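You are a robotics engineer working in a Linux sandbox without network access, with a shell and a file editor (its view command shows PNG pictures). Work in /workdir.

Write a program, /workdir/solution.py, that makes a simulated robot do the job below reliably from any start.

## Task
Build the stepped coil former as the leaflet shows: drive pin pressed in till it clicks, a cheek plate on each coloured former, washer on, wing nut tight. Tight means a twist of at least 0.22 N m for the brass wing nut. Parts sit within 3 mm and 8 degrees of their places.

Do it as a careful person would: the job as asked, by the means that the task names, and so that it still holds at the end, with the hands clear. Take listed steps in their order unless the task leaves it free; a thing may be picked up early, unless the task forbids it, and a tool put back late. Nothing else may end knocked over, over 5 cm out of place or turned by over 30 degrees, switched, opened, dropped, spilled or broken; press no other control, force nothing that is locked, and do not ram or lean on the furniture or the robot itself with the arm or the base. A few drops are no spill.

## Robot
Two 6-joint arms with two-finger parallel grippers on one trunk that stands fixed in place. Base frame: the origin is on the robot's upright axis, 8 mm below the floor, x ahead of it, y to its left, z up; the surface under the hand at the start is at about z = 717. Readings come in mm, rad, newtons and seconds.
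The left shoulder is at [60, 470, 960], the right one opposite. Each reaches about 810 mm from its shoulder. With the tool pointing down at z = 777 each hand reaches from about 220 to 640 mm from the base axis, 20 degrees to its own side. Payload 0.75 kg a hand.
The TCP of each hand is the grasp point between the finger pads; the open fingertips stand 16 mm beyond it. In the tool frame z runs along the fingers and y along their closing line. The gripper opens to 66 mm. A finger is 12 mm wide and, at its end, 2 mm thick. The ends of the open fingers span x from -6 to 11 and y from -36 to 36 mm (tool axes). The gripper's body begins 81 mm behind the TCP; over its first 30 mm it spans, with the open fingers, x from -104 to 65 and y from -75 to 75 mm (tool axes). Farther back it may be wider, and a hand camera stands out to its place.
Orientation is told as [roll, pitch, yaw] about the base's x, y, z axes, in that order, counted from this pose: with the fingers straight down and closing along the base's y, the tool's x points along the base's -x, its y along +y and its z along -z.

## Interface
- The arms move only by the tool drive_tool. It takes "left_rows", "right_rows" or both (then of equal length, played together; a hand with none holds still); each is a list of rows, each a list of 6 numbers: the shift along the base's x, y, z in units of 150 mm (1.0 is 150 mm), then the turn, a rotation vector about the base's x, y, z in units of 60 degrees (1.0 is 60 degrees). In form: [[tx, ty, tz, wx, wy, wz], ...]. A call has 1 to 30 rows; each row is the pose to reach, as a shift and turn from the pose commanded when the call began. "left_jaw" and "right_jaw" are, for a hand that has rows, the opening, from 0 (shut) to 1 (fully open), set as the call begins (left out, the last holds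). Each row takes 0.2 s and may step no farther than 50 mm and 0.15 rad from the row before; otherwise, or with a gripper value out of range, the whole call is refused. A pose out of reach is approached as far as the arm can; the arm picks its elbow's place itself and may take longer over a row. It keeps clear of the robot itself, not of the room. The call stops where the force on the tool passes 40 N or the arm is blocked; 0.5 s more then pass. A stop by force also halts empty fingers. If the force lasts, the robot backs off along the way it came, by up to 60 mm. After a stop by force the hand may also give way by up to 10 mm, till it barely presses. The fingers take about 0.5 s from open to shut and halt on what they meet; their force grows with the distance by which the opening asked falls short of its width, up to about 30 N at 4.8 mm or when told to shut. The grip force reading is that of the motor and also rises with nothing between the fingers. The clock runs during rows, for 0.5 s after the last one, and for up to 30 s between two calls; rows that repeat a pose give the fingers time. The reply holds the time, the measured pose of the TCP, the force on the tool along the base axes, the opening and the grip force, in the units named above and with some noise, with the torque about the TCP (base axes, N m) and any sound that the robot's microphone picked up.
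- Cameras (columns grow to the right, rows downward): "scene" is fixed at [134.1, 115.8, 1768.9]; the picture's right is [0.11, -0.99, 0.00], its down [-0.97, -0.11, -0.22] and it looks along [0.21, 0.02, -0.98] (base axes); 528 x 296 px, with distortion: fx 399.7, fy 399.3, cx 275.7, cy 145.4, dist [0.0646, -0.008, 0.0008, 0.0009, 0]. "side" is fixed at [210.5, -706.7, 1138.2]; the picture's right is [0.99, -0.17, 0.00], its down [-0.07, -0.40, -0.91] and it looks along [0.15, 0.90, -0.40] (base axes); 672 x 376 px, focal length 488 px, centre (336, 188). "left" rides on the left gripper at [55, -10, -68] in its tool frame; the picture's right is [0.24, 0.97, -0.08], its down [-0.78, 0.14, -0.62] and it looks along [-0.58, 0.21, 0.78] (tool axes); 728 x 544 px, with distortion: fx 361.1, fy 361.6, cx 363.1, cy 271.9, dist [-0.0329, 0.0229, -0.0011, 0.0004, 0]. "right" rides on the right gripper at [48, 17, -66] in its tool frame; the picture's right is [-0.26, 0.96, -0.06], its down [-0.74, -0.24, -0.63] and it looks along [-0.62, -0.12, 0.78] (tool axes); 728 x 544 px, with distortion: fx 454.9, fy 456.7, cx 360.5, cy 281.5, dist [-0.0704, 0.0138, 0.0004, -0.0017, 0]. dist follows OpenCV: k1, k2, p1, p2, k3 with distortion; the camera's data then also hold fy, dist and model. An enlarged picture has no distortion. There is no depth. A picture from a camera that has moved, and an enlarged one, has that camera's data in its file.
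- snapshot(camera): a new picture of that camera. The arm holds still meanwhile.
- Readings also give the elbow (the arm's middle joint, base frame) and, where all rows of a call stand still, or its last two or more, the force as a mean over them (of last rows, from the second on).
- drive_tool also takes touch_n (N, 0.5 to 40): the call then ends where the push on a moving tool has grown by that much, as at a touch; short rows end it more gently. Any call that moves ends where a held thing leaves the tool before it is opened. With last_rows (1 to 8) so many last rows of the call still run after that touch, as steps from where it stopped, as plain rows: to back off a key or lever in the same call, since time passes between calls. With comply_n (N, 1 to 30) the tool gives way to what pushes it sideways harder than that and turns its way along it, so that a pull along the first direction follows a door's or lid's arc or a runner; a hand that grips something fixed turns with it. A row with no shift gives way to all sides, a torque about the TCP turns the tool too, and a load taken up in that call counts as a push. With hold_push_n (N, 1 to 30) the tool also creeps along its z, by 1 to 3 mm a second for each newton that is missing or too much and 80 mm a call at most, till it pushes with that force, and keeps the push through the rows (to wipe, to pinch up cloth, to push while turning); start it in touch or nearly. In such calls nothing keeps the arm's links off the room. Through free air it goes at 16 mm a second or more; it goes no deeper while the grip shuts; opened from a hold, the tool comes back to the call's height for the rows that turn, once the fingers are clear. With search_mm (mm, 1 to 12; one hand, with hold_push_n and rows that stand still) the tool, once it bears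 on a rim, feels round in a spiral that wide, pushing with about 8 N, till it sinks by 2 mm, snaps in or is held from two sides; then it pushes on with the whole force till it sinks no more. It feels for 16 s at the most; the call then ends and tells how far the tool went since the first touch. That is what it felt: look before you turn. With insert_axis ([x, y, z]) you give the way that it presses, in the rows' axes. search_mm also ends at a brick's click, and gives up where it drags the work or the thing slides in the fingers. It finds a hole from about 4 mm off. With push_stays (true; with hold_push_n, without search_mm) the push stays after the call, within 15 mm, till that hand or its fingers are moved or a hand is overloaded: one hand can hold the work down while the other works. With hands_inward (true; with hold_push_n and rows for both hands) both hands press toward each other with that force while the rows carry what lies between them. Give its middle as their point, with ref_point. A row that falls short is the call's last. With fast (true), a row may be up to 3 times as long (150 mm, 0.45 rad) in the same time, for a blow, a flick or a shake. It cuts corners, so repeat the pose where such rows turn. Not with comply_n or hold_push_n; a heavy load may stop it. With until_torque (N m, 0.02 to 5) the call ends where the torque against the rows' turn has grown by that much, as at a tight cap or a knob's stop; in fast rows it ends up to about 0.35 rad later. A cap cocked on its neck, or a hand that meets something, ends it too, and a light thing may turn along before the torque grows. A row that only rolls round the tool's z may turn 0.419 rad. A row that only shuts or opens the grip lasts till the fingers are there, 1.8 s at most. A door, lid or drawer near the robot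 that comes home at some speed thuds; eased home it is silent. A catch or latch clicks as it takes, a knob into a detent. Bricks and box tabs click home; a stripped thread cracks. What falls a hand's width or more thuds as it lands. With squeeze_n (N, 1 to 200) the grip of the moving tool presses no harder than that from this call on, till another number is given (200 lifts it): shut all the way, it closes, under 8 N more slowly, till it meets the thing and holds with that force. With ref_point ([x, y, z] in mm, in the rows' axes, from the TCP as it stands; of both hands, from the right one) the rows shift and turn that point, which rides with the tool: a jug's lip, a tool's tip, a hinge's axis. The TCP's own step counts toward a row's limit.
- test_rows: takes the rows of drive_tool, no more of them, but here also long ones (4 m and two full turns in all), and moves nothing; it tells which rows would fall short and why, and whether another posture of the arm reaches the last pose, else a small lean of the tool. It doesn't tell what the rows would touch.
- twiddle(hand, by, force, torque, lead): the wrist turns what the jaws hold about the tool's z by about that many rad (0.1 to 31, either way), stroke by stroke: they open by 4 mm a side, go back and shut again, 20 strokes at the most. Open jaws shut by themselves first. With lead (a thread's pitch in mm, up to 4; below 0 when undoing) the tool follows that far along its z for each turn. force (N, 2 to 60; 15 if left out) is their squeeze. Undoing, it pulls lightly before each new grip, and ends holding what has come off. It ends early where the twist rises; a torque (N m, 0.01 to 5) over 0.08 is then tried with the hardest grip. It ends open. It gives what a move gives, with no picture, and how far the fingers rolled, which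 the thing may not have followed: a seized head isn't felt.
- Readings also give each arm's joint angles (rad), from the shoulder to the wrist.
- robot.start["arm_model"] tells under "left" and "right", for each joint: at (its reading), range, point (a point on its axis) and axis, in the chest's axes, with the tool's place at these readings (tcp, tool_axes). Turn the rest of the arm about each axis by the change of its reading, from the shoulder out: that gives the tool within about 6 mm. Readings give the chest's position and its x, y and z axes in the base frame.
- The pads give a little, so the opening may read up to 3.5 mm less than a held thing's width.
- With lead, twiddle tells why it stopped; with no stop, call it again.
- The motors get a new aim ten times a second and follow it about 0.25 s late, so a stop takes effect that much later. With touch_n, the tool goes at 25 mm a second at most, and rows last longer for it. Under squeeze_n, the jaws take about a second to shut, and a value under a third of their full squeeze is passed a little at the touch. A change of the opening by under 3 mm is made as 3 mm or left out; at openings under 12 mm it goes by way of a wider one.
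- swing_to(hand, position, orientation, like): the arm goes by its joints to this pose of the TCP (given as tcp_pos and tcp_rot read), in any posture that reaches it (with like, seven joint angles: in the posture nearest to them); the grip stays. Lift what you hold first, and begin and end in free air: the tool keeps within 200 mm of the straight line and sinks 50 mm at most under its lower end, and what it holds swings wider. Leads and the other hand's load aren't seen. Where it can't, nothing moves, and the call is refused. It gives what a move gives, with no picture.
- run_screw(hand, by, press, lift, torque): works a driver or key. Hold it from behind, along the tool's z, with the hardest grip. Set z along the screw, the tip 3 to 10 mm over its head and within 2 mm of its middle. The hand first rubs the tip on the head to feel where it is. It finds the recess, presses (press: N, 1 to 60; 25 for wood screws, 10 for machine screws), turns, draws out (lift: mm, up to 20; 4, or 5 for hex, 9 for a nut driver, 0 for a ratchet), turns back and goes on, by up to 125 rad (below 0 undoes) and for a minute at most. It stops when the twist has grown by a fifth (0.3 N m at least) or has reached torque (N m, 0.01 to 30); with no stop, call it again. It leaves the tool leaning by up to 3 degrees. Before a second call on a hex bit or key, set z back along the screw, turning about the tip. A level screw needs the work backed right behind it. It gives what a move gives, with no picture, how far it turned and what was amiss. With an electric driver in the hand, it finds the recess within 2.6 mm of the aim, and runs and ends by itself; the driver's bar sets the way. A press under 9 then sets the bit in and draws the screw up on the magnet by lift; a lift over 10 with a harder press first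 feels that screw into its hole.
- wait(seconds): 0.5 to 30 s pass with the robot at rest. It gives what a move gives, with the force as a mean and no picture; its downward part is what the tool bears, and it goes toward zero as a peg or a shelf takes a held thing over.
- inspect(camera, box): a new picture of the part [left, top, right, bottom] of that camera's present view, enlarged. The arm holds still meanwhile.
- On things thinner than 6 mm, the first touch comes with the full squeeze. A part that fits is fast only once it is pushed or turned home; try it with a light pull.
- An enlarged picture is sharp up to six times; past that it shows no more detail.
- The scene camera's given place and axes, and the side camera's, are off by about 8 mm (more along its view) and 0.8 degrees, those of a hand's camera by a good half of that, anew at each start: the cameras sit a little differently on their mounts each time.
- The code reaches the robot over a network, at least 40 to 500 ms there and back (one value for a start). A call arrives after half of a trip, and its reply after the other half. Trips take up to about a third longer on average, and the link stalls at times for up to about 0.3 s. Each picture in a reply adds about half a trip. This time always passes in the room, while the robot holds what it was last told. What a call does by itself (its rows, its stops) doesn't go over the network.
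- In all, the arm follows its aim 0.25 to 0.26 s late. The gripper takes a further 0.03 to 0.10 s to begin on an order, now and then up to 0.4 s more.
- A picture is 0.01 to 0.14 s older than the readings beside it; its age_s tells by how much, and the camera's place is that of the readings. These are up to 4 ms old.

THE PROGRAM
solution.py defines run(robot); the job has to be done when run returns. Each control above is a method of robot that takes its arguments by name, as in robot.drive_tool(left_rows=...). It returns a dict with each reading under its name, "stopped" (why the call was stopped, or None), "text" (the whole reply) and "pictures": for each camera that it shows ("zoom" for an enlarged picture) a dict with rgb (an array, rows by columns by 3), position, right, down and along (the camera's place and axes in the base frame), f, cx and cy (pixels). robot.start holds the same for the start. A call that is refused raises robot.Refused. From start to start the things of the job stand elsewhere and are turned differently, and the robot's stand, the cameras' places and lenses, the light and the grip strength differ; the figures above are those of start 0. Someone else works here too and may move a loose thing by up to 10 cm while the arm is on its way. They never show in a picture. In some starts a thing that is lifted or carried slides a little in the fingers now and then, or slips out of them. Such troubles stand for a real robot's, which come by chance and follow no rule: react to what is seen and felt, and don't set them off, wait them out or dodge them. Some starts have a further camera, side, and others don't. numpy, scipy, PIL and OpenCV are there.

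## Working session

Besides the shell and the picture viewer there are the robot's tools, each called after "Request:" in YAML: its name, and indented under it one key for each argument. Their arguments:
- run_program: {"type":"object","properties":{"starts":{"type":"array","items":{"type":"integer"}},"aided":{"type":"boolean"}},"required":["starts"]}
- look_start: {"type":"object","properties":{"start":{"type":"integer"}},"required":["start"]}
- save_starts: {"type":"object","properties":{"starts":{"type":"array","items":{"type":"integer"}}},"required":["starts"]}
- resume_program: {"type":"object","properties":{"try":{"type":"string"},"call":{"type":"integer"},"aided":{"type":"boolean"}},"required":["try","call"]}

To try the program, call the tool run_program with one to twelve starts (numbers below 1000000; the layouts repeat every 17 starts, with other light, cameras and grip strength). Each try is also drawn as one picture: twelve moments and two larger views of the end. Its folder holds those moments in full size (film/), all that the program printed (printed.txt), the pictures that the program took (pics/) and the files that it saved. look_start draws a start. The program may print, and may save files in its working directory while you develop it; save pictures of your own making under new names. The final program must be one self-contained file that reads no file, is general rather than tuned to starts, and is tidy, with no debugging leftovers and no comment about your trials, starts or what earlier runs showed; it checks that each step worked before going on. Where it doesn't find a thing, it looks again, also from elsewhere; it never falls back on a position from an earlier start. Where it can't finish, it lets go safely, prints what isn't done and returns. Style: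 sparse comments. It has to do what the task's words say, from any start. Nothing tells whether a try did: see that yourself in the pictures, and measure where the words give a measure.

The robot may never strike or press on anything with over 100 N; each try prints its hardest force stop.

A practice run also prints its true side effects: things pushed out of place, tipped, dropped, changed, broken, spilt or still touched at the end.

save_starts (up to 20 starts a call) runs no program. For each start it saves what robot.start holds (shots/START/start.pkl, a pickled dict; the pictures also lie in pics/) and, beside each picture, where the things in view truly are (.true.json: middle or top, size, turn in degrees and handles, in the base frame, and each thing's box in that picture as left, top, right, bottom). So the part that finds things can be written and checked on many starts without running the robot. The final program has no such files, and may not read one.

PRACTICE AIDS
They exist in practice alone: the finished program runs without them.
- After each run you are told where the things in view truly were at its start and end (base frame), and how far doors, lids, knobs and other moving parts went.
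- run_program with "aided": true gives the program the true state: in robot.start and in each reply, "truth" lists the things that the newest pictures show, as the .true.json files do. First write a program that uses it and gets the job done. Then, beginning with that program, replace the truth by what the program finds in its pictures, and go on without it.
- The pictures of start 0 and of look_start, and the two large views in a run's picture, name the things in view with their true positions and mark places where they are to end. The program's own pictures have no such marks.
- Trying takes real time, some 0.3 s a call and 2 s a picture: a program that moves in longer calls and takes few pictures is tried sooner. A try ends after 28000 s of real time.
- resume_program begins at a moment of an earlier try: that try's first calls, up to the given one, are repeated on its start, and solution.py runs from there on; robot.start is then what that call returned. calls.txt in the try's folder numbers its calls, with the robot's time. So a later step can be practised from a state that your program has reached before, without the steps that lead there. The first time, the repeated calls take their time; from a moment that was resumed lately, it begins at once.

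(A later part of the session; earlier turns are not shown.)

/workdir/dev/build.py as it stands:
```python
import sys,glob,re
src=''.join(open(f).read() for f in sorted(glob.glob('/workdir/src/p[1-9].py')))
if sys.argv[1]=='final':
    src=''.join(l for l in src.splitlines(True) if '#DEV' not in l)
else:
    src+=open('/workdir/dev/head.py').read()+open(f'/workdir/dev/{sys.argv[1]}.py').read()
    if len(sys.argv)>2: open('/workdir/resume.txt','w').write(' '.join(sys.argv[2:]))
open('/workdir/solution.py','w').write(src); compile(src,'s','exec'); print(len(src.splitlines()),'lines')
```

```bash
cd /workdir && cat src/p5.py
```

```text
# ---------------------------------------------------------------- handling

Plan = namedtuple('Plan', 'cost arm spin grip width opening')
# Nominal width between the fingers, depth of the fingertips under the top, depth of the contact.
GRIPS = {**{kind: (SIZES[kind][1], 9.5, 5) for kind in FORMERS}, 'cheek': (56, 9, 2), 'washer': (30, 7, 1.5),
         'nut': (20, 11, 10), 'wings': (49.4, 6, -2.9), 'pin': (6, 14, 7), 'lying': (6, 14.4, 8), 'mandrel': (10, 18, 9)}
TILTS = [0, 0.25, -0.25, 0.5, -0.5]
COMFORT = 552


def hand_clearance(T, width, opening, obstacles):
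    """Distance of obstacles from the hand at T while its fingers close from opening to width."""
    x, y, z = carry(inv(T), obstacles).T
    y, height = np.abs(y), TIP - z
    finger = [np.maximum(-1.6 - 0.347 * height - x, x - 8.44 - 0.202 * height),
              np.maximum(width / 2 - y, y - opening / 2 - 1.68 - 0.435 * height), -height]
    camera = [np.abs(x - 50) - 25, y - 40, 65 - height]
    rails = [np.abs(x) - 45, y - 75, 97 - height]
    bracket = [np.abs(x + 20) - 85, y - 35, 97 - height]
    gaps = np.array([finger, camera, rails, bracket])
    return np.min(norm(np.maximum(gaps, 0), axis=1) + np.minimum(gaps.max(1), 0))


def hover(T, height):
    """The hand's pose over T; where it leans so that its camera would look too far, it also draws back."""
    back = max(height - 26, 0) * np.clip(-2 * T[2, 0], 0, 1)
    return shift(z=height - 0.9 * back) @ T @ shift(z=-back)


class Handler(Bench):
    """Picks things up and carries them."""

    def obstacles(self, but):
        points = [[0, 0, 0]]
        for thing in self.things:
            if thing.known and thing is not but and all(thing is not arm.load for arm in self.arms):
                own = self.shape(thing.kind).lines[:, :3]
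                if thing.kind in ('pin', 'mandrel'):
                    tall = own[own[:, 2] > (-60 if thing.kind == 'pin' else 20)]
                    own = np.vstack([own] + [tall + [x, y, 6] for x, y in product((-9, 9), repeat=2)])
                points.append(carry(thing.pose, own))
        return np.vstack(points)

    def floor(self, T):
        """The height of the board or table under a place."""
        return self.table + any(board.distance(T) < 0 for board in self.boards) * BOARD * self.scale

    def grip(self, kind, tilt=0.0, slide=0.0, room=np.inf):
        """The hand's pose in the frame of a thing that it holds across its y, or of the nut held by its wings."""
        _, depth, contact = np.array(GRIPS[kind]) * self.scale
        beyond = (min(depth, room) - contact - 6 * abs(np.sin(tilt))) / np.cos(tilt)
        top = self.seat('mandrel')[2, 3] if kind == 'mandrel' else 0
        across = turn(z=PI / 2 * (kind == 'wings'))
        return shift(slide, 0, top - contact) @ across @ turn(y=tilt) @ DOWNWARD @ shift(-PAD_X, 0, beyond - TIP)

    def spins(self, kind):
        if kind == 'lying':
            return [np.eye(4), shift(z=-94 * self.scale) @ turn(PI)]
        count = 16 if kind in ('pin', 'washer', 'mandrel') else 2
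        return [turn(z=2 * PI * k / count) for k in range(count)]

    def near_post(self, T, width):
        """The price of how close the hand at T comes to the post."""
        axis = carry(self.mandrel.pose, np.outer(np.linspace(0, POST_TOP * self.scale - 3, 40), UP))
        return max(7.5 - hand_clearance(T, width, width + 3, axis), 0) ** 2 / 2

    def strain(self, arm, T, rise):
        return max(arm.strain(T), arm.strain(shift(z=max(rise, 0)) @ T))

    def best_spin(self, arm, kind, grip):
        """The turn of a held thing on the mandrel that suits the arm best, with its strain."""
        seat, choices = self.mandrel.pose @ self.seat(kind) @ shift(z=4 * (kind == 'pin')), []
        rise = 45 if kind == 'pin' else POST_TOP * self.scale + 35 - self.seat(kind)[2, 3]
        for spin in self.spins('washer' if kind == 'nut' else kind):
            T = seat @ spin @ grip
            cost = self.strain(arm, T, rise) + self.near_post(T, GRIPS[kind][0] - 1)
            choices.append((cost + (kind == 'pin' and spin[0, 0] > 0), spin))
        return min(choices, key=lambda choice: choice[0])

    def plans(self, thing, onward, hold=None):
        """Ways to take a thing, the best first; onward(arm, grip) prices what is to follow."""
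        kind, hold, obstacles, plans = thing.kind, hold or thing.form, self.obstacles(thing), []
        width = GRIPS[hold][0] * self.scale
        room = max(thing.pose[2, 3] - self.floor(thing.pose), SIZES[kind][3] * self.scale) + 1
        tilts = [1.07] if hold == 'lying' else TILTS + [0.63, -0.63, 0.78, -0.78] * (kind in ('pin', 'mandrel'))
        idle = [arm for arm in self.arms if not arm.load]
        for arm, tilt, slide in product(idle, tilts, (0, 10, -10) if kind in FORMERS else (0,)):
            grip = self.grip(hold, tilt, slide, room)
            price = 4 * abs(tilt) + abs(slide) / 12 + onward(arm, grip)
            for spin in self.spins(hold) if price < np.inf else ():
                T = thing.pose @ spin @ grip
                cost = price + arm.strain(T)
                if cost < np.inf:
                    cost = max(cost, price + self.strain(arm, hover(T, 70), self.cruise(arm) - T[2, 3] - 65))
                for spare in (14, 10, 7) if cost < np.inf else ():
                    opening = min(width + spare, OPEN)
                    crowding = max(3.5 - hand_clearance(T, width, opening, obstacles), 0)
                    plans.append(Plan(cost + crowding / 2 + 5 / spare, arm, spin, grip, width, opening))
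        return sorted(plans, key=lambda plan: plan.cost)

    def choose(self, thing, plans):
        refused = []
        for plan in plans:
            T = thing.pose @ plan.spin @ plan.grip
            if plan.cost < 14 and not any(arm is plan.arm and np.allclose(T, other) for arm, other in refused):
                self.make_way(plan.arm, T)
                if plan.arm.clear_of_robot(plan.arm.joints(T)):
                    note('plan', thing.kind, plan.cost, plan.arm.side, 'tilt', lean(plan.grip), plan.opening, len(refused))  #DEV
                    return plan
                refused.append((plan.arm, T))
        return None

    def refresh(self, thing, pics, least=0.55):
        """Updates the pose of a thing that the pictures should show about where it was."""
        model, slack = self.shape(thing.form), (3, 3, 1.5, *[0.002 if lean(thing.pose) < 0.03 else 0.03] * 2, 0.1)
        f = fit(pics, model, thing.pose, slack, 2.5)
        if f.quality < 0.8:
            f = max(f, fit(pics, model, thing.pose, slack, 7), key=lambda f: f.quality)
        note('refresh', thing.kind, f.quality, f.shown, gap6(f.pose, thing.pose) * [1, 1, 1, 57, 57, 57])  #DEV
        show(f'{thing.kind} {f.quality:.2f}', pics[-1], [(model, f.pose)])  #DEV
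        if f.quality < least:
            raise Trouble(f'the {NAMES[thing.kind]} is not where it was')
        thing.pose = f.pose

    def grasp(self, thing, plan):
        def above(height):
            return hover(thing.pose @ plan.spin @ plan.grip, height)

        arm, kind, pics = plan.arm, thing.kind, []
        self.go(arm, above(70), opening=OPEN)
        for height in (70, 26):
            arm.settle(above(height), 4, 1)
            pics.append(self.look(arm))
            self.refresh(thing, pics, 0.45 if kind == 'pin' else 0.55)
        arm.jaws(plan.opening)
        arm.settle(above(18 if kind in ('pin', 'nut') else 15), 1.0, 3)
        arm.move(above(0), 6)
        note('at grip', gap6(arm.pose(), above(0))[:3])  #DEV
        arm.settle(above(0), 1.2, 2)
        arm.jaws(0, squeeze_n=8 if kind == 'nut' else 200)
        note('width', arm.width, plan.width)  #DEV
        if abs(arm.width + 1 - plan.width) > 2:
            arm.jaws(0)
        if abs(arm.width + 1 - plan.width) > 3:
            raise Trouble(f'the fingers did not get the {NAMES[kind]}')

    def take(self, thing, plan):
        self.grasp(thing, plan)
        arm, thing.pose = plan.arm, thing.pose @ plan.spin
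        arm.load, arm.held = thing, inv(arm.pose()) @ thing.pose
        arm.held[1, 3] = 0
        arm.move(shift(z=35) @ arm.pose(), 12)

    def check_load(self, arm, more=()):
        """Measures how the load sits in the fingers, but for the pin's reach, which only touch tells."""
        pic, kind = self.look(arm), arm.load.kind
        hand, best = arm.pose(pic.q), None
        if kind == 'pin':
            slack, enough = (1.5, 0.5, 0.05, 0.02, 0.05, 0.01), 0.9 if more else 0.8
            slides = product((0, 2.5, -2.5, 5, -5), [0], np.radians(range(-28, 29, 2)))
        else:
            slack, enough = (3, 1, 3, 0.02, 0.1, 0.05), 0.9
            slides = product((0, 4, -4, 9, -9), (0, 4, -4), np.radians([0, 8, -8, 17, -17, 28, -28]))
        for x, z, tilt in sorted(slides, key=lambda slide: norm(np.array(slide) / [4, 4, 0.17])):
            guess = hand @ shift(PAD_X + x, 0, TIP - 4 + z) @ turn(y=tilt) @ shift(-PAD_X, 0, 4 - TIP) @ arm.held
            f = fit([pic, *more], self.shape(kind), guess, slack, 2.5)
            if best is None or f.quality > best.quality + 0.04:
                best = f
            if best.quality > enough:
                break
        note('held', kind, best.quality, best.shown, log6(inv(hand @ arm.held) @ best.pose) * [1, 1, 1, 57, 57, 57], 'w', arm.width)  #DEV
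        for p in (pic, *more): show(f'held {best.quality:.2f}', p, [(self.shape(kind), best.pose)])  #DEV
        if best.quality < 0.45:
            raise Trouble(f'the {NAMES[kind]} sits askew in the fingers')
        along = (inv(best.pose) @ hand @ arm.held)[2, 3] if kind == 'pin' else 0
        arm.held = inv(hand) @ best.pose @ shift(z=along)
        return self.cover_load(pic)

    def let_go(self, arm, rise):
        arm.jaws(arm.width + (8 if arm.unload().kind == 'pin' else 14))
        arm.move(shift(z=rise) @ arm.pose(), 10)

    def clutter(self, but):
        """Points of the other things and of the boards' edges."""
        return np.vstack([self.obstacles(but)[::3]] + [board.rim() for board in self.boards])

    def over_table(self, T, margin):
        """Whether a place lies that far behind the line of the boards' near corners."""
        corners = [min(board.rim(), key=lambda p: p[0]) for board in self.boards]
        xs, ys, _ = np.transpose(sorted(corners, key=lambda p: p[1]))
        return T[0, 3] > np.interp(T[1, 3], ys, xs) + margin

    def free_place(self, arm, takers):
        """A level resting pose for the load, clear of all else and as handy as can be for the takers."""
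        length, width, r, height = np.array(SIZES[arm.load.kind]) * self.scale
        clutter, here, places = self.clutter(arm.load), arm.pose(), []
        for x, y in product(range(245, 480, 12), range(-300, 420, 12)):
            spot = shift(x, y, self.floor(shift(x, y)) + height)
            cost = sum(max(a.distance(spot) - COMFORT, 0) for a in takers) / 20 + apart(spot, here) / 1000
            if cost > 6 or self.boards[1].distance(spot) < 0 or not self.over_table(spot, 40):
                continue
            for yaw in np.arange(12) * PI / 6:
                T = spot @ turn(z=yaw)
                room = outside(carry(inv(T), clutter), length, width + 14, r).min()
                if room > 3:
                    places.append((cost + max(14 - room, 0) / 4 + max(270 - x, 0) / 60, T))
        for _, T in sorted(places, key=lambda place: place[0]):
            hand = T @ inv(arm.held)
            if self.strain(arm, hand, self.cruise(arm) - hand[2, 3]) < 3 and all(
                    a is arm or self.in_reach(a, arm.load.kind, T) for a in takers):
                if arm.clear_of_robot(arm.joints(hand)):
                    note('place', _, at(T), heading(T))  #DEV
                    return T
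        raise Trouble(f'there is no room to set the {NAMES[arm.load.kind]} down')

    def in_reach(self, arm, kind, T):
        grips = (spin @ self.grip(kind, tilt) for tilt in (0, -0.25, -0.5) for spin in self.spins(kind))
        return any(self.strain(arm, T @ grip, 150) < 1.5 for grip in grips)

    def put_down(self, arm, takers):
        place = self.free_place(arm, takers)
        self.go(arm, shift(z=25) @ place @ inv(arm.held))
        with suppress(Trouble):
            self.check_load(arm)
        arm.settle(shift(z=10) @ place @ inv(arm.held), 2, 2)
        arm.move(shift(z=-1.5) @ place @ inv(arm.held), 3, pressing=True)
        self.let_go(arm, 30)

    def outlook(self, arm, aim, pic):
        """A pose beside aim from which the camera sees the mandrel past the load."""
        model, choices = self.shape('mandrel'), []
        mouth = self.scale * np.array([0, 0, POST_TOP] if self.stack else [PIN_X, 0, 0])
        key = Shape(model.lines[norm(model.lines[:, :3] - mouth, axis=1) < 6], model.solids)
        for distance, angle in product((0.1, 20, 35, 50, 65, 80), np.arange(12) * PI / 6):
            T = shift(distance * np.cos(angle), distance * np.sin(angle)) @ aim
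            C = inv(T @ arm.mount) @ self.mandrel.pose
            seen = visible(pic, model, C)[1] + 0.5 * visible(pic, key, C)[1]
            cost = distance / 150 - seen + self.strain(arm, T, self.cruise(arm) - T[2, 3]) / 10
            way = np.linspace(at(T @ arm.held), at(aim @ arm.held), 30) - at(self.mandrel.pose)
            choices.append((cost + 9 * (not self.stack and norm(way[:, :2], axis=1).min() < 15), T))
        return min(choices, key=lambda choice: choice[0])[1]
```

```bash
cd /workdir && cat src/p3.py
```

```text
# ---------------------------------------------------------------- arms

class Trouble(Exception):
    """A step did not work."""


class Missing(Trouble):
    """A thing was not found anywhere."""


JOINTS = [0, 1, 3, 4, 5, 6]
ERROR_SPREAD = np.array([0.04, 0.02, 0.02, 0.04, 0.04, 0.04, 3, 3, 3, 0.01, 0.01, 0.01, 0.5, 0.5, 0.5, 0.01, 0.01, 0.01])
PLAY = np.array([5.3, 13, 6.7, 1.6, 1.7, 4.5]) / 1000
STIFFNESS = np.array([220, 220, 270, 120, 120, 60]) * 1000
SAG = np.array([0, 55, 13, 36, -21, 0]) / 1e6
ROW_UNITS = np.repeat([150, PI / 3], 3)


class Arm:
    """One arm. Poses are those of the true fingers; q holds the joint angles as read."""

    def __init__(self, robot, side):
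        self.robot, self.side = robot, side
        model, chest = robot.start['arm_model'][side], np.array(robot.start['chest position'])
        self.zero, self.limits = np.array(model['at'])[JOINTS], np.array(model['range'])[JOINTS]
        self.points, self.axes = np.array(model['point'])[JOINTS] + chest, unit(np.array(model['axis'])[JOINTS])
        self.flange = shift(*(model['tcp'] + chest))
        self.flange[:3, :3] = Rotation.from_matrix(np.transpose(model['tool_axes'])).as_matrix()
        self.shoulder = self.points[1]
        self.out = np.sign(self.shoulder[1])
        self.error = np.zeros(18)
        self.lead, self.moves_here, self.heard = np.zeros(6), 0, ''
        self.read(robot.start)
        self.lens = Picture(robot.start['pictures'][side])
        self.given_mount = self.mount = inv(self.forward(self.q)[0]) @ self.lens.cam
        self.load = self.held = None

    def read(self, reply):
        T = shift(*reply[self.side + '_tcp_pos'])
        T[:3, :3] = Rotation.from_euler('xyz', reply[self.side + '_tcp_rot']).as_matrix()
        self.q = self.solve(T @ DOWNWARD, np.array(reply[self.side + '_joint angles'])[JOINTS])[0]
        self.width, self.twist = reply[self.side + '_width'], reply[self.side + '_ft_torque'][2]
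        self.force = np.array(reply[self.side + '_force'])  #DEV
        self.heard += str(reply.get('heard') or '')
        return reply

    def distance(self, T):
        return norm(T[:2, 3] - self.shoulder[:2])

    def forward(self, q):
        """Tool pose and Jacobian of the arm as it is drawn."""
        T, axes, points = np.eye(4), [], []
        for axis, point, angle in zip(self.axes, self.points, q - self.zero):
            axes.append(T[:3, :3] @ axis)
            points.append(carry(T, point))
            joint = turn(*(axis * angle))
            joint[:3, 3] = point - joint[:3, :3] @ point
            T = T @ joint
        T = T @ self.flange
        return T, np.hstack([np.cross(axes, at(T) - points), axes]).T

    def solve(self, goal, q):
        for _ in range(30):
            T, J = self.forward(q)
            step = np.linalg.lstsq(J, gap6(goal, T), rcond=1e-7)[0]
            size = np.abs(step).max()
            q = q + step * min(1, 0.5 / (size + 1e-12))
            if size < 1e-5:
                return q, True
        return q, False

    def base(self):
        return shift(*self.shoulder) @ exp6(self.error[6:12]) @ shift(*-self.shoulder)

    def pose(self, q=None):
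        q = self.q if q is None else q
        return self.base() @ self.forward(q + self.error[:6])[0] @ exp6(self.error[12:])

    def joints(self, goal, near=None):
        """Joint readings that put the fingers at goal, or None where they cannot get there."""
        goal = inv(self.base()) @ goal @ inv(exp6(self.error[12:]))
        wrist = carry(goal @ inv(self.flange), self.points[4]) - self.shoulder
        if not 200 < norm(wrist) < 598:
            return None
        if near is None:
            near = np.array([0, 0.5, 1.3, 0, 1.2, 0])
            reach = at(self.forward(near)[0]) - self.shoulder
            near[0] = wrap(np.arctan2(wrist[1], wrist[0]) - np.arctan2(reach[1], reach[0])) * self.axes[0, 2]
            T, J = self.forward(near)
            near[5] = wrap(heading(goal) - heading(T)) * np.sign(J[5, 5])
        q, found = self.solve(goal, near + self.error[:6])
        q = q - self.error[:6]
        q[5] = wrap(q[5])
        free = np.all((q > self.limits[:, 0] + 0.05) & (q < self.limits[:, 1] - 0.05))
        return q if found and free and q[4] > 0.15 else None

    def strain(self, goal):
        """How awkward a pose is for the arm; infinite out of reach."""
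        q = self.joints(goal)
        if q is None or abs(q[5]) > 2.8:
            return np.inf
        stretch = norm(carry(goal @ inv(self.flange), self.points[4]) - self.shoulder)
        return 0.02 * q[5] ** 2 + max(stretch - 560, 0) ** 2 / 400 + 3 * max(0.6 - q[4], 0) + 0.5 * abs(q[3])

    def sensitivity(self, q, point):
        """How a thing seen at point shifts and turns with each of the arm's errors."""
        T, J = self.pose(q), self.forward(q + self.error[:6])[1]
        J = np.hstack([J, np.eye(6), np.kron(np.eye(2), T[:3, :3])])
        pivots = np.repeat([at(T), self.shoulder, at(T)], 6, 0)
        J[:3] += np.cross(J[3:].T, point - pivots).T
        return J

    def way(self, goal, step):
        """Joint readings along the straight line to goal, easing in and out."""
        end = self.joints(goal)
        if end is None:
            raise Trouble(f'the {self.side} hand cannot reach {at(goal).round()}')
        start, change = at(self.pose()), end - self.q
        swing = max(norm(self.forward(self.q + k * change)[1][3:] @ change) for k in (0, 0.5, 1))
        n = int(1.6 * max(norm(at(goal) - start) / step, swing / 0.11)) + 1
        path = []
        for part in (1 - np.cos(np.arange(1, n) * PI / n)) / 2:
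            q = self.q + part * change
            T = self.pose(q)
            T[:3, 3] = start + part * (at(goal) - start)
            straight = self.joints(T, q)
            path.append(q if straight is None else straight)
        return path + [end]

    def command(self, q):
        """The pose to ask for, so that the arm sags to these joint readings."""
        return self.forward(q + SAG * self.forward(q)[1][2])[0]

    def drive(self, path, pressing=False, **options):
        """Follows joint readings; each joint's command leads it by the play of its friction."""
        while path:
            part, path = path[:26], path[26:]
            before, start, rows = self.command(self.q + self.lead), self.q, []
            for k, q in enumerate(part):
                lead = PLAY * np.clip((q - (part[k - 2] if k > 1 else start)) / 4e-4, -1, 1)
                rows.append(gap6(self.command(q + lead), before))
            n = int(max(norm(rows[0][:3]) / 45, norm(rows[0][3:]) / 0.14)) + 1
            rows = [rows[0] * k / n for k in range(1, n)] + rows + rows[-1:]
            reply = self.send((rows / ROW_UNITS).tolist(), **options)
            self.lead = q + lead - self.q
            log('drive', side=self.side, q0=start, aim=q, lead=lead, q=self.q, n=len(rows), reply=reply)  #DEV
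            if reply['stopped']:
                self.lead = np.zeros(6)
            if self.load and (self.width < 1.5 or 'left the tool' in (reply['stopped'] or '')):
                raise Trouble(f'the {NAMES[self.unload().kind]} slipped out of the fingers')
            if reply['stopped']:
                break
            if not pressing:
                self.moves_here = 1 if norm(q - start) > 0.15 else min(self.moves_here + 1, 3)
                self.lead += (lead - self.lead) / self.moves_here
        return reply

    def send(self, rows, opening=None, **options):
        options[self.side + '_rows'] = rows
        if opening is not None:
            options[self.side + '_jaw'] = float(np.clip(opening / OPEN, 0, 1))
        return self.read(self.robot.drive_tool(**options))

    def unload(self):
        thing, self.load = self.load, None
        thing.pose = self.pose() @ self.held
        return thing

    def jaws(self, opening, **options):
        return self.send([[0.0] * 6] * 3, opening, **options)

    def move(self, goal, step=33, **options):
        reply = self.drive(self.way(goal, step), **options)
        if reply['stopped'] and not options.get('pressing'):
            raise Trouble(f"the {self.side} arm was stopped: {reply['stopped']}")
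        return reply

    def settle(self, goal, tolerance=0.6, tries=6, point=(0, 0, TIP)):
        """Moves until a point of the hand rests where goal puts it; its height matters less."""
        for _ in range(tries):
            miss = carry(goal, point) - carry(self.pose(), point)
            note('   settle', miss)  #DEV
            if norm(miss * [1, 1, 0.4]) < tolerance:
                break
            self.move(goal, 12)

    def wrist(self, q=None):
        """How far the upright hand is rolled, clockwise from above."""
        return -np.sign(self.forward(self.q)[1][5, 5]) * (self.q if q is None else q)[5]

    def roll(self, goal, **options):
        change = np.r_[np.zeros(5), np.sign(self.forward(self.q)[1][5, 5]) * (self.wrist() - goal)]
        parts = np.linspace(0, 1, int(abs(change[5]) / 0.25) + 2)
        return self.drive([self.q + part * change for part in parts], fast=True, **options)

    def windup(self, force):
        """How far each joint gives while the hand pushes straight down."""
        return -self.forward(self.q)[1][2] * force / STIFFNESS

    def press(self, goal, force, then=(), **options):
        """Pushes straight down at goal, and keeps the push through any further poses."""
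        path, windup = self.way(goal, 3), self.windup(force)
        wound = np.clip(self.lead - np.clip(self.lead, -PLAY, PLAY), *np.sort([0 * windup, 0.7 * windup], 0))
        more = [self.joints(T, path[-1]) for T in then]
        parts = np.linspace(0, 1, len(path) + 3)[1:]
        path = [q + wound + part * (windup - wound) for q, part in zip(path + 2 * path[-1:], parts)]
        return self.drive(path + [q + windup for q in more if q is not None], pressing=True, **options)

    def pulled_in(self, T):
        """The first pose from T toward the shoulder that the hand can reach."""
        inward = unit((self.shoulder - at(T)) * [1, 1, 0])
        poses = (shift(*distance * inward) @ T for distance in range(0, 200, 8))
        return next((pose for pose in poses if self.joints(pose) is not None), T)

    def travel(self, goal, height, **options):
        """Goes up to a height, across and down again."""
        here = self.pose()
        if here[2, 3] < height - 8:
            self.move(self.pulled_in(shift(z=height - here[2, 3]) @ here))
        self.move(self.pulled_in(shift(z=max(height - goal[2, 3], 0)) @ goal), **options)
        if goal[2, 3] < height - 1:
            self.move(goal)

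    def clear_of_robot(self, q):
        """Whether the robot itself is out of the way of these joint readings."""
        before, goal = self.forward(self.q + self.lead)[0], self.forward(q)[0]
        stops = [self.forward(self.q + part * (q - self.q))[0] for part in (0.25, 0.5, 0.75, 1)]
        stops = [shift(z=max(before[2, 3] - T[2, 3], 0) * (1 - k / 4)) @ T for k, T in enumerate(stops)]
        rows = np.array([gap6(T, before) for T in stops + [goal, shift(-10, 0, -8) @ goal]])
        for last, row in zip(rows[:, 3:], rows[1:, 3:]):
            if norm(row - last) > PI:
                row -= 2 * PI * unit(row)
        text = self.robot.test_rows(**{self.side + '_rows': (rows / ROW_UNITS).tolist()})['text']
        if 'fall short' in text: note('REFUSED', at(goal), text[text.index('fall short'):][:150])  #DEV
        return 'fall short' not in text

    def look(self, point=None):
        """A picture of the whole view, or an enlarged one of what is round a point."""
        size = np.array(self.lens.clear.shape[::-1])
        box = np.r_[0, 0, size]
        if point is not None:
            middle = self.lens.pixels(carry(inv(self.pose() @ self.mount), point))
            box = box / 3 + np.tile(np.clip(middle - size / 6, 0, size * 2 / 3), 2)
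        pic = Picture(self.robot.inspect(camera=self.side, box=box.astype(int).tolist())['pictures']['zoom'])
        pic.arm, pic.q = self, self.solve(pic.cam @ inv(self.given_mount), self.q)[0]
        pic.cam = self.pose(pic.q) @ self.mount
        return pic

    def cover_fingers(self, pic):
        for side in (1, -1):
            corners = np.vstack([finger_corners(self.width, side, h) for h in range(0, 100, 10)])
            pic.cover(carry(inv(self.mount) if pic.arm is self else inv(pic.cam) @ self.pose(), corners))

    def find_mount(self, pics):
        """Places the camera against the open fingers, which stand still in the mean picture."""
        mean = copy(pics[0])
        mean.light = np.mean([pic.light for pic in pics], 0)
        mean.cam = self.given_mount
        slack = (10, 10, 10, 0.01, 0.01, 0.01)
        fits = [fit([mean], fingers(self.width), shift(x, y), slack, 7) for x, y in product((-7, 0, 7), repeat=2)]
        best = max(fits, key=lambda f: f.quality)
        if best.quality < 0.6:
            raise Trouble(f'the {self.side} camera does not show its fingers')
        self.mount = inv(best.pose) @ self.given_mount
        return best


Sighting = namedtuple('Sighting', 'pic mark seen info')


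def calibrate(arms, sightings, scale):
    """Finds the arms' errors and the things' scale at which all sightings of each thing agree."""
    def placed(o):
        T = o.seen.copy()
        T[:3, 3] *= scale
        return o.pic.arm.pose(o.pic.q) @ o.pic.arm.mount @ T

    marks = {o.mark: level(placed(o)) for o in sightings}
    first = 18 * len(arms) + 1
    column = {mark: first + 6 * k for k, mark in enumerate(marks)}
    floor = np.diag([0.15] * 3 + [0.0005] * 3) ** 2
    for tolerance in (400, 100, 30, 10, 5, 3, 3, 3):
        stiffness = np.r_[np.tile(ERROR_SPREAD, len(arms)) ** -2, 0.04 ** -2, np.full(6 * len(marks), 1e-6)]
        strain = np.r_[np.concatenate([arm.error for arm in arms]), scale - 0.97, np.zeros(6 * len(marks))]
        for mark, T in marks.items():
            tilt = log6(inv(level(T)) @ T)[3:5]
            k = column[mark] + 3
            strain[k:k + 2], stiffness[k:k + 2] = tilt, 1e6 / (1 + (norm(tilt) * 1e3 / tolerance) ** 2) ** 2
        H, pull, misses = np.diag(stiffness), -stiffness * strain, []
        for o in sightings:
            arm, T = o.pic.arm, placed(o)
            mark, own = marks[o.mark], np.kron(np.eye(2), T[:3, :3].T)
            J = np.zeros((6, len(pull)))
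            k = 18 * arms.index(arm)
            J[:, k:k + 18] = arm.sensitivity(o.pic.q, at(T))
            J[:3, first - 1] = T[:3, :3] @ o.seen[:3, :3].T @ at(o.seen)
            J[:, column[o.mark]:column[o.mark] + 6] = -np.kron(np.eye(2), mark[:3, :3])
            J, miss = own @ J, own @ gap6(T, facing_like(mark, T))
            weight = inv(inv(o.info) + floor)
            misses.append(miss)
            weight = weight / (1 + miss @ weight @ miss / tolerance ** 2)
            H += J.T @ weight @ J
            pull -= J.T @ weight @ miss
        step = np.linalg.solve(H, pull)
        for k, arm in enumerate(arms):
            arm.error = arm.error + step[18 * k:18 * k + 18]
        scale += step[first - 1]
        marks = {mark: T @ exp6(step[column[mark]:column[mark] + 6]) for mark, T in marks.items()}
    return round(scale, 4), marks, np.array(misses)
```

```bash
cd /workdir && cat src/p2.py; cat dev/head.py dev/full.py dev/e13.py dev/o.sh
```

```text
# ---------------------------------------------------------------- pictures

Fit = namedtuple('Fit', 'pose quality shown info')
FREE = (30, 30, 30, 0.2, 0.2, 0.2)
FLAT = (3, 3, 3, 0.002, 0.002, 0.2)


class Picture:
    """An undistorted picture; cam is the best known pose of its camera."""

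    def __init__(self, data):
        self.rgb = np.ascontiguousarray(data['rgb'], np.float32)
        self.light = cv2.GaussianBlur((self.rgb / 255) ** 2.2, (0, 0), 0.8)
        self.f, self.centre = data['f'], np.array([data['cx'], data['cy']]) - 0.5
        self.cam = shift(*data['position'])
        self.cam[:3, :3] = Rotation.from_matrix(np.c_[data['right'], data['down'], data['along']]).as_matrix()
        self.clear = np.pad(np.ones(np.array(self.rgb.shape[:2]) - 6, np.uint8), 3)
        self.arm = self.q = None

    def pixels(self, points):
        """Where points, given in the camera's frame, are shown."""
        return self.f * points[..., :2] / np.maximum(points[..., 2:], 1.0) + self.centre

    def sample(self, uv, image=None):
        uv = np.clip(uv, -9999, 9999).astype(np.float32)
        return cv2.remap(self.light if image is None else image, uv, None, cv2.INTER_LINEAR,
                         borderMode=cv2.BORDER_REPLICATE)

    def shows(self, uv):
        k = np.clip(np.round(uv), 0, np.array(self.clear.shape[::-1]) - 1).astype(int)
        return self.clear[k[..., 1], k[..., 0]] > 0

    def cover(self, points):
        """Marks what the convex hull of these points, in the camera's frame, hides."""
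        uv = self.pixels(points[points[:, 2] > 8])
        if len(uv) > 2:
            hull = cv2.convexHull(np.round(uv).astype(np.int32))
            cv2.fillConvexPoly(self.clear, hull, 0)
            cv2.polylines(self.clear, [hull], True, 0, int(self.f / 40))


def project(pic, lines, T):
    """Points, pixels and picture normals of edges at the pose T in the camera's frame."""
    points, tangents = carry(T, lines[:, :3]), lines[:, 3:6] @ T[:3, :3].T
    points = points + lines[:, 9:] * unit(np.cross(tangents, points))
    uv = pic.pixels(points)
    along = unit(pic.pixels(points + 0.1 * tangents) - uv)
    return points, uv, np.c_[along[:, 1], -along[:, 0]]


def visible(pic, model, T):
    """The edges that the picture can show, and their share of those that face the camera."""
    points, uv, _ = project(pic, model.lines, T)
    eye, own, walls = at(inv(T)), carry(inv(T), points), model.lines[:, 6:9]
    facing = (np.sum(walls * unit(eye - own), 1) * pic.f > 5 * points[:, 2]) | ~walls.any(1)
    facing &= ~hidden(own, eye, model.solids)
    shown = facing & pic.shows(uv) & (points[:, 2] > 15)
    return model.lines[shown], shown.sum() / max(facing.sum(), 1)


def edge_peaks(pic, uv, normals, reach):
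    """Offsets of the three strongest edges across each point, and how far each is trusted."""
    steps = np.arange(-reach - 2, reach + 2.1)
    along = np.c_[-normals[:, 1], normals[:, 0]][:, None]
    across = uv[:, None] + steps[None, :, None] * normals[:, None]
    strips = [pic.sample(across + k * along) for k in (-3, -1.5, 0, 1.5, 3)]
    profile = np.mean(strips, 0)
    slope = norm(profile[:, 2:] - profile[:, :-2], axis=2) / 2
    slope -= 0.08 * norm(strips[4] + strips[3] - strips[1] - strips[0], axis=2)[:, 1:-1]
    a, b, c = slope[:, :-2], slope[:, 1:-1], slope[:, 2:]
    gain = 116 * (profile[:, 2:-2].mean(2) + 0.004) ** -0.55
    power = np.where((b >= a) & (b > c) & pic.shows(across[:, 2:-2]), b * gain, 0)
    offset = steps[2:-2] + np.clip(0.5 * (a - c) / np.minimum(a - 2 * b + c, -1e-9), -0.5, 0.5)
    best = np.argsort(-power, 1)[:, :3]
    offset, power = np.take_along_axis(offset, best, 1), np.take_along_axis(power, best, 1)
    return offset, np.clip((power - 1.5) / 3, 0, 1) * (0.3 + 0.7 * power / (np.abs(power[:, :1]) + 1e-6))


def fit(pics, model, guess, slack=FREE, reach=4.0):
    """Moves a shape onto the edges within reach; slack tells how far each of its axes may stray."""
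    T, prior = guess.copy(), np.diag(np.array(slack, float) ** -2)
    for span in (reach, reach / 2, reach / 4, 0):
        targets, shown = [], 0
        for pic in pics:
            view = inv(pic.cam)
            lines, share = visible(pic, model, view @ T)
            if len(lines) > 8:
                points, uv, normals = project(pic, lines, view @ T)
                pixels = int(np.clip(span * pic.f / points[:, 2].mean(), 3, 60))
                targets.append((pic, view, lines, uv, normals, pixels, *edge_peaks(pic, uv, normals, pixels)))
                shown = max(shown, share)
        if not targets:
            return Fit(T, 0.0, 0.0, prior)
        for narrow in (2, 3, 4, 6):
            info, pull, hits = np.zeros((6, 6)), np.zeros(6), []
            for pic, view, lines, uv0, normals, pixels, offset, trust in targets:
                C, sigma = view @ T, max(pixels / narrow, 0.7)
                points, uv, _ = project(pic, lines, C)
                miss = offset - np.sum((uv - uv0) * normals, 1)[:, None]
                weight = trust / (1 + (miss / sigma) ** 2) ** 2
                pick = np.arange(len(miss)), np.argmax(weight, 1)
                miss, weight = miss[pick], weight[pick]
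                g = np.c_[normals, -np.sum(normals * points[:, :2], 1) / points[:, 2]] * pic.f / points[:, 2:]
                J = np.c_[g @ C[:3, :3], np.cross(points - at(C), g) @ C[:3, :3]]
                info += J.T @ (J * weight[:, None]) / sigma ** 2
                pull += J.T @ (weight * miss) / sigma ** 2
                hits.append((np.abs(miss) < 1.2) & (weight > 0.01))
            T = T @ exp6(np.linalg.solve(info + prior, pull - prior @ log6(inv(guess) @ T)))
    return Fit(T, np.concatenate(hits).mean(), shown, info)


def edge_maps(pic, xs, ys, z):
    """The picture laid on a level plane, as edge strengths in 12 directions."""
    points = carry(inv(pic.cam), np.stack([*np.meshgrid(xs, ys), np.full((len(ys), len(xs)), z)], -1))
    uv = pic.pixels(points)
    blur = 0.35 * pic.f * (xs[1] - xs[0]) / max(pic.cam[2, 3] - z, 50)
    image = pic.sample(uv, cv2.GaussianBlur(pic.rgb, (0, 0), max(blur, 0.6)))
    valid = cv2.erode((pic.shows(uv) & (points[..., 2] > 20)).astype(np.uint8), np.ones((3, 3)))
    gx, gy = cv2.Sobel(image, -1, 1, 0) / 8, cv2.Sobel(image, -1, 0, 1) / 8
    xx, yy, xy = (gx * gx).sum(2), (gy * gy).sum(2), (gx * gy).sum(2)
    power, maps = valid * (xx + yy) / (xx + yy + 50), []
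    for angle in np.arange(12) * PI / 6:
        match = 0.5 + 0.5 * ((xx - yy) * float(np.cos(angle)) + 2 * xy * float(np.sin(angle))) / (xx + yy + 1e-3)
        spread = cv2.dilate(power * np.square(match * match), np.ones((2, 2)))
        maps.append(cv2.GaussianBlur(spread, (0, 0), 0.7))
    return maps


def scan(pic, models, middle, half, step=2.0, count=3, period=PI):
    """For each shape, the level poses about middle at which its top edges fit the picture best."""
    pad = int(max(norm(m.lines[:, :2], axis=1).max() for m in models) / step) + 3
    n = int(half / step)
    grid = np.arange(-n - pad, n + pad + 1) * step
    xs, ys, size = grid + middle[0], grid + middle[1], 2 * n + 1
    maps, results = {}, []
    for model in models:
        lines = model.lines
        upper = (np.abs(lines[:, 5]) < 0.9) & ~lines[:, 6:9].any(1)
        lines = lines[upper & ~hidden(lines[:, :3], 1e5 * UP, model.solids)][::2]
        heights = 3 * np.round(lines[:, 2] / 3)
        for z in set(heights) - set(maps):
            maps[z] = edge_maps(pic, xs, ys, middle[2] + z)
        turns = max(int(period * norm(lines[:, :2], axis=1).max() / (1.8 * step)), 1)
        best, best_yaw = np.zeros((2, size, size), np.float32)
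        for yaw in np.arange(turns) * period / turns:
            cells = np.round(carry(turn(z=yaw), lines[:, :3])[:, :2] / step + 0.5).astype(int) + pad
            ways = np.round((np.arctan2(lines[:, 4], lines[:, 3]) + yaw) * 12 / PI + 6).astype(int) % 12
            score = np.zeros((size, size), np.float32)
            for (x, y), way, z in zip(cells, ways, heights):
                score += maps[z][way][y:y + size, x:x + size]
            best_yaw[score > best] = yaw
            np.maximum(best, score, out=best)
        found = []
        for _ in range(count):
            y, x = np.unravel_index(np.argmax(best), best.shape)
            if best[y, x] > 0.25 * len(lines):
                found.append(shift(xs[x + pad], ys[y + pad], middle[2]) @ turn(z=best_yaw[y, x]))
            cv2.circle(best, (int(x), int(y)), int(14 / step), 0, -1)
        results.append(found)
    return results


def scan_upright(pics, radius, length, middle, half, count=6):
    """Poses about middle, the height of its top, at which the pictures agree on a standing rod."""
    grid = np.arange(-half, half + 0.1, 1.0)
    xs, ys = np.meshgrid(grid + middle[0], grid + middle[1])
    votes, voters = np.zeros((2, *xs.shape), np.float32)
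    for pic in pics:
        view = inv(pic.cam)
        rows, columns = np.indices(pic.clear.shape)
        upright = unit(pic.f * view[:2, 2] - (np.dstack([columns, rows]) - pic.centre) * view[2, 2])
        across = np.float32(upright[..., ::-1] * [1, -1])
        soft = cv2.GaussianBlur(pic.rgb, (0, 0), 0.9)
        gx, gy = cv2.Sobel(soft, -1, 1, 0) / 8, cv2.Sobel(soft, -1, 0, 1) / 8
        power = np.sum((gx * across[..., :1] + gy * across[..., 1:]) ** 2, 2)
        other = np.sum(gx * gx + gy * gy, 2) - power
        strength = cv2.dilate(power / (power + 12 * other + 12), np.ones((3, 3)))
        for z in middle[2] - np.linspace(0.05, 0.95, 10) * length:
            points = carry(view, np.dstack([xs, ys, np.full_like(xs, z)]))
            uv = pic.pixels(points)
            side = pic.sample(uv, across) * radius * pic.f / np.maximum(points[..., 2:], 20)
            shown = pic.shows(uv) & (points[..., 2] > 20)
            votes += shown * np.sqrt(pic.sample(uv + side, strength) * pic.sample(uv - side, strength))
            voters += shown
    score, found = votes / (voters + 8), []
    for _ in range(count):
        y, x = np.unravel_index(np.argmax(score), score.shape)
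        found.append(shift(xs[y, x], ys[y, x], middle[2]))
        cv2.circle(score, (int(x), int(y)), 10, 0, -1)
    return found


def gleam(pics, start, end, radius):
    """How much a stretch looks like a bare rod: a grey streak between darker rims, and none past its ends."""
    parts, score, count = np.linspace(-0.2, 1.2, 57), 0, 0
    own = np.abs(parts - 0.5) < 0.5
    for pic in pics:
        points = carry(inv(pic.cam), start + np.outer(parts, end - start))
        across = radius * unit(np.cross(points[-1] - points[0], points))
        uv = pic.pixels(points + np.linspace(-1, 1, 11)[:, None, None] * across)
        rgb, shown = pic.sample(uv, pic.rgb), pic.shows(uv).all(0)
        light = rgb.mean(2)
        middle = np.where(rgb.min(2) > 0.7 * rgb.max(2), light, 0)[2:-2].max(0)
        streak = shown & (middle > 1.25 * np.maximum(light[:3].min(0), light[-3:].min(0)) + 8)
        score, count = score + streak[own].sum() - streak[~own].sum(), count + shown[own].sum()
    return score / max(count, 70)


def scan_lying(pic, radius, length, middle, half, count=4):
    """Level poses about middle that lie along thin bright streaks."""
    streaks, size = copy(pic), int(2 * radius * pic.f / norm(at(pic.cam) - middle)) + 1
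    streaks.rgb = np.dstack([cv2.morphologyEx(pic.rgb.min(2), cv2.MORPH_TOPHAT, np.ones((size, size)))] * 3)
    sides = Shape(np.vstack([line((-length / 2, y, 0), (length / 2, y, 0), 32) for y in (-1.5, 1.5)]), [])
    return scan(streaks, [sides], middle, half, 1.25, count)[0]


import pickle, os, sys, time, traceback
np.set_printoptions(precision=2, suppress=True, linewidth=220)
LOG = []; NCALL = [0]; NOTES = open('notes.txt', 'w'); CLOCK = [0]
def note(*a):
    print(NCALL[0], *[round(float(x), 3) if isinstance(x, (float, np.floating)) else x for x in a], file=NOTES, flush=True)
def log(tag, **k):
    if 'reply' in k: k['reply'] = {a: b for a, b in k['reply'].items() if a not in ('pictures', 'truth')}
    LOG.append(dict(tag=tag, call=NCALL[0], **k))
def show(tag, pic, items):
    im = pic.rgb[..., ::-1].astype(np.uint8).copy()
    for M, T in items:
        C = inv(pic.cam) @ T; L, _ = visible(pic, M, C)
        if len(L):
            for u in project(pic, L, C)[1]: cv2.circle(im, tuple(int(v) for v in np.round(u * 16)), 18, (255, 0, 255), -1, cv2.LINE_AA, 4)
    LOG.append(dict(tag='show', name=tag, call=NCALL[0], jpg=cv2.imencode('.jpg', im, [1, 80])[1], cam=pic.cam, clear=cv2.imencode('.png', pic.clear)[1], poses=[T for _, T in items]))
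class Spy:
    def __init__(self, robot): self._r = robot; self.start = robot.start; self.Refused = robot.Refused
    def __getattr__(self, name):
        f = getattr(self._r, name)
        def call(**k):
            NCALL[0] += 1; r = f(**k); CLOCK[0] = r.get('clock', CLOCK[0])
            if r.get('stopped'): note('STOPPED', r['stopped'])
            for key in r:
                if 'sound' in key or 'hear' in key: note('SOUND', r[key])
            return r
        return call
def checkpoint(job, tag):
    def flat(a): return {k: v for k, v in a.__dict__.items() if k not in ('robot', 'load', 'arms', 'things', 'mandrel', 'sample', 'boards', 'lens')}
    idx = lambda t: job.things.index(t) if t in job.things else None
    st = dict(job=flat(job), arms=[flat(a) for a in job.arms], things=[t.__dict__ for t in job.things], loads=[idx(a.load) for a in job.arms], call=NCALL[0], clock=CLOCK[0], tag=tag, boards=[tuple(b) for b in job.boards], lens=[dict(a.lens.__dict__, rgb=None, light=None) if tag == 'survey' else None for a in job.arms])
    LOG.append(dict(tag='state', st=pickle.dumps(st), call=NCALL[0])); note('CHECKPOINT', tag, 't', CLOCK[0], 'cpu', time.process_time())
def restore(robot, cls):
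    run_, call = open('/workdir/resume.txt').read().split()
    st = pickle.loads([e for e in pickle.load(open(f'/workdir/runs/{run_}/log.pkl', 'rb')) if e['tag'] == 'state' and e['call'] == int(call)][-1]['st'])
    job = cls.__new__(cls); job.__dict__.update(st['job']); job.robot = robot; NCALL[0] = st['call']
    job.things = [Thing.__new__(Thing) for _ in st['things']]; job.arms = [Arm.__new__(Arm) for _ in st['arms']]
    for t, d in zip(job.things, st['things']): t.__dict__.update(d)
    for a, d, k in zip(job.arms, st['arms'], st['loads']): a.moves_here = 0; a.heard = ''; a.__dict__.update(d); a.robot = robot; a.load = None if k is None else job.things[k]; q = a.q; a.read(robot.start); a.lead = a.lead + q - a.q
    job.boards = [Board(*b) for b in st['boards']]
    for a, d in zip(job.arms, pickle.loads([e for e in pickle.load(open(f'/workdir/runs/{run_}/log.pkl', 'rb')) if e['tag'] == 'state'][0]['st'])['lens']): a.lens = Picture.__new__(Picture); a.lens.__dict__.update(d)
    return job
def run(robot):
    robot = Spy(robot)
    try:
        main(restore(robot, Job) if robot.start.get('clock', 1) > 0 else Job(robot))
    except Exception:
        note(traceback.format_exc()); print(traceback.format_exc()[-600:])
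    finally:
        note('END t', CLOCK[0], 'cpu', time.process_time()); pickle.dump(LOG, open('log.pkl', 'wb'))
def main(j):
    try:
        if not j.things: j.survey(); checkpoint(j, 'survey')
        j.build(); note('DONE'); print('DONE')
    finally: j.withdraw()
def main(j):
    try:
        if not j.things: j.survey(); checkpoint(j, 'survey')
        pin = j.every('pin')[0]
        for t in (j.mandrel, pin):
            if not t.known: j.find(t)
        j.draw_near(); a = at(pin.pose)
        for k in range(3):
            try: j.fetch(pin); break
            except Trouble as e: note('TROUBLE', e); j.recover(pin, False); j.find(pin)
        arm = j.holder(); u = (a[0] * 7.3) % 1; p = a + (0.3 + 0.5 * u) * (at(j.mandrel.pose) - a)
        T = arm.pose(); T[:3, 3] = p[0], p[1], j.cruise(arm)
        j.go(arm, arm.pulled_in(T)); arm.unload(); arm.jaws(20); j.robot.wait(seconds=3)
        j.recover(pin, False); checkpoint(j, 'dropped')
        r = j.robot.snapshot(camera='scene'); note('TRUTH', [t for t in (r.get('truth') or []) if 'pin' in t['name']])
        j.persist(pin, 4); note('DONE'); print('DONE')
    finally: j.withdraw()
#!/bin/bash
cd /workdir; date; grep -E "TROUBLE|DRAG|STOPPED|SOUND|Error|FOUND|TIGHT${2}" runs/$1*/notes.txt | grep -v "FOUND mandrel" | sed "s/runs\/[0-9]*_start//; s/\/notes.txt//" | cut -c1-130 | awk -F: '{c[$1]++; if (c[$1]<=14) print}'; python3 dev/q.py $1
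```

```bash
cd /workdir && python3 dev/build.py full && timeout 560 python3 dev/dry.py 2 2>&1 | tail -5
```

```text
1809 lines
DONE
2 [680] [1136.5000000000005]
```

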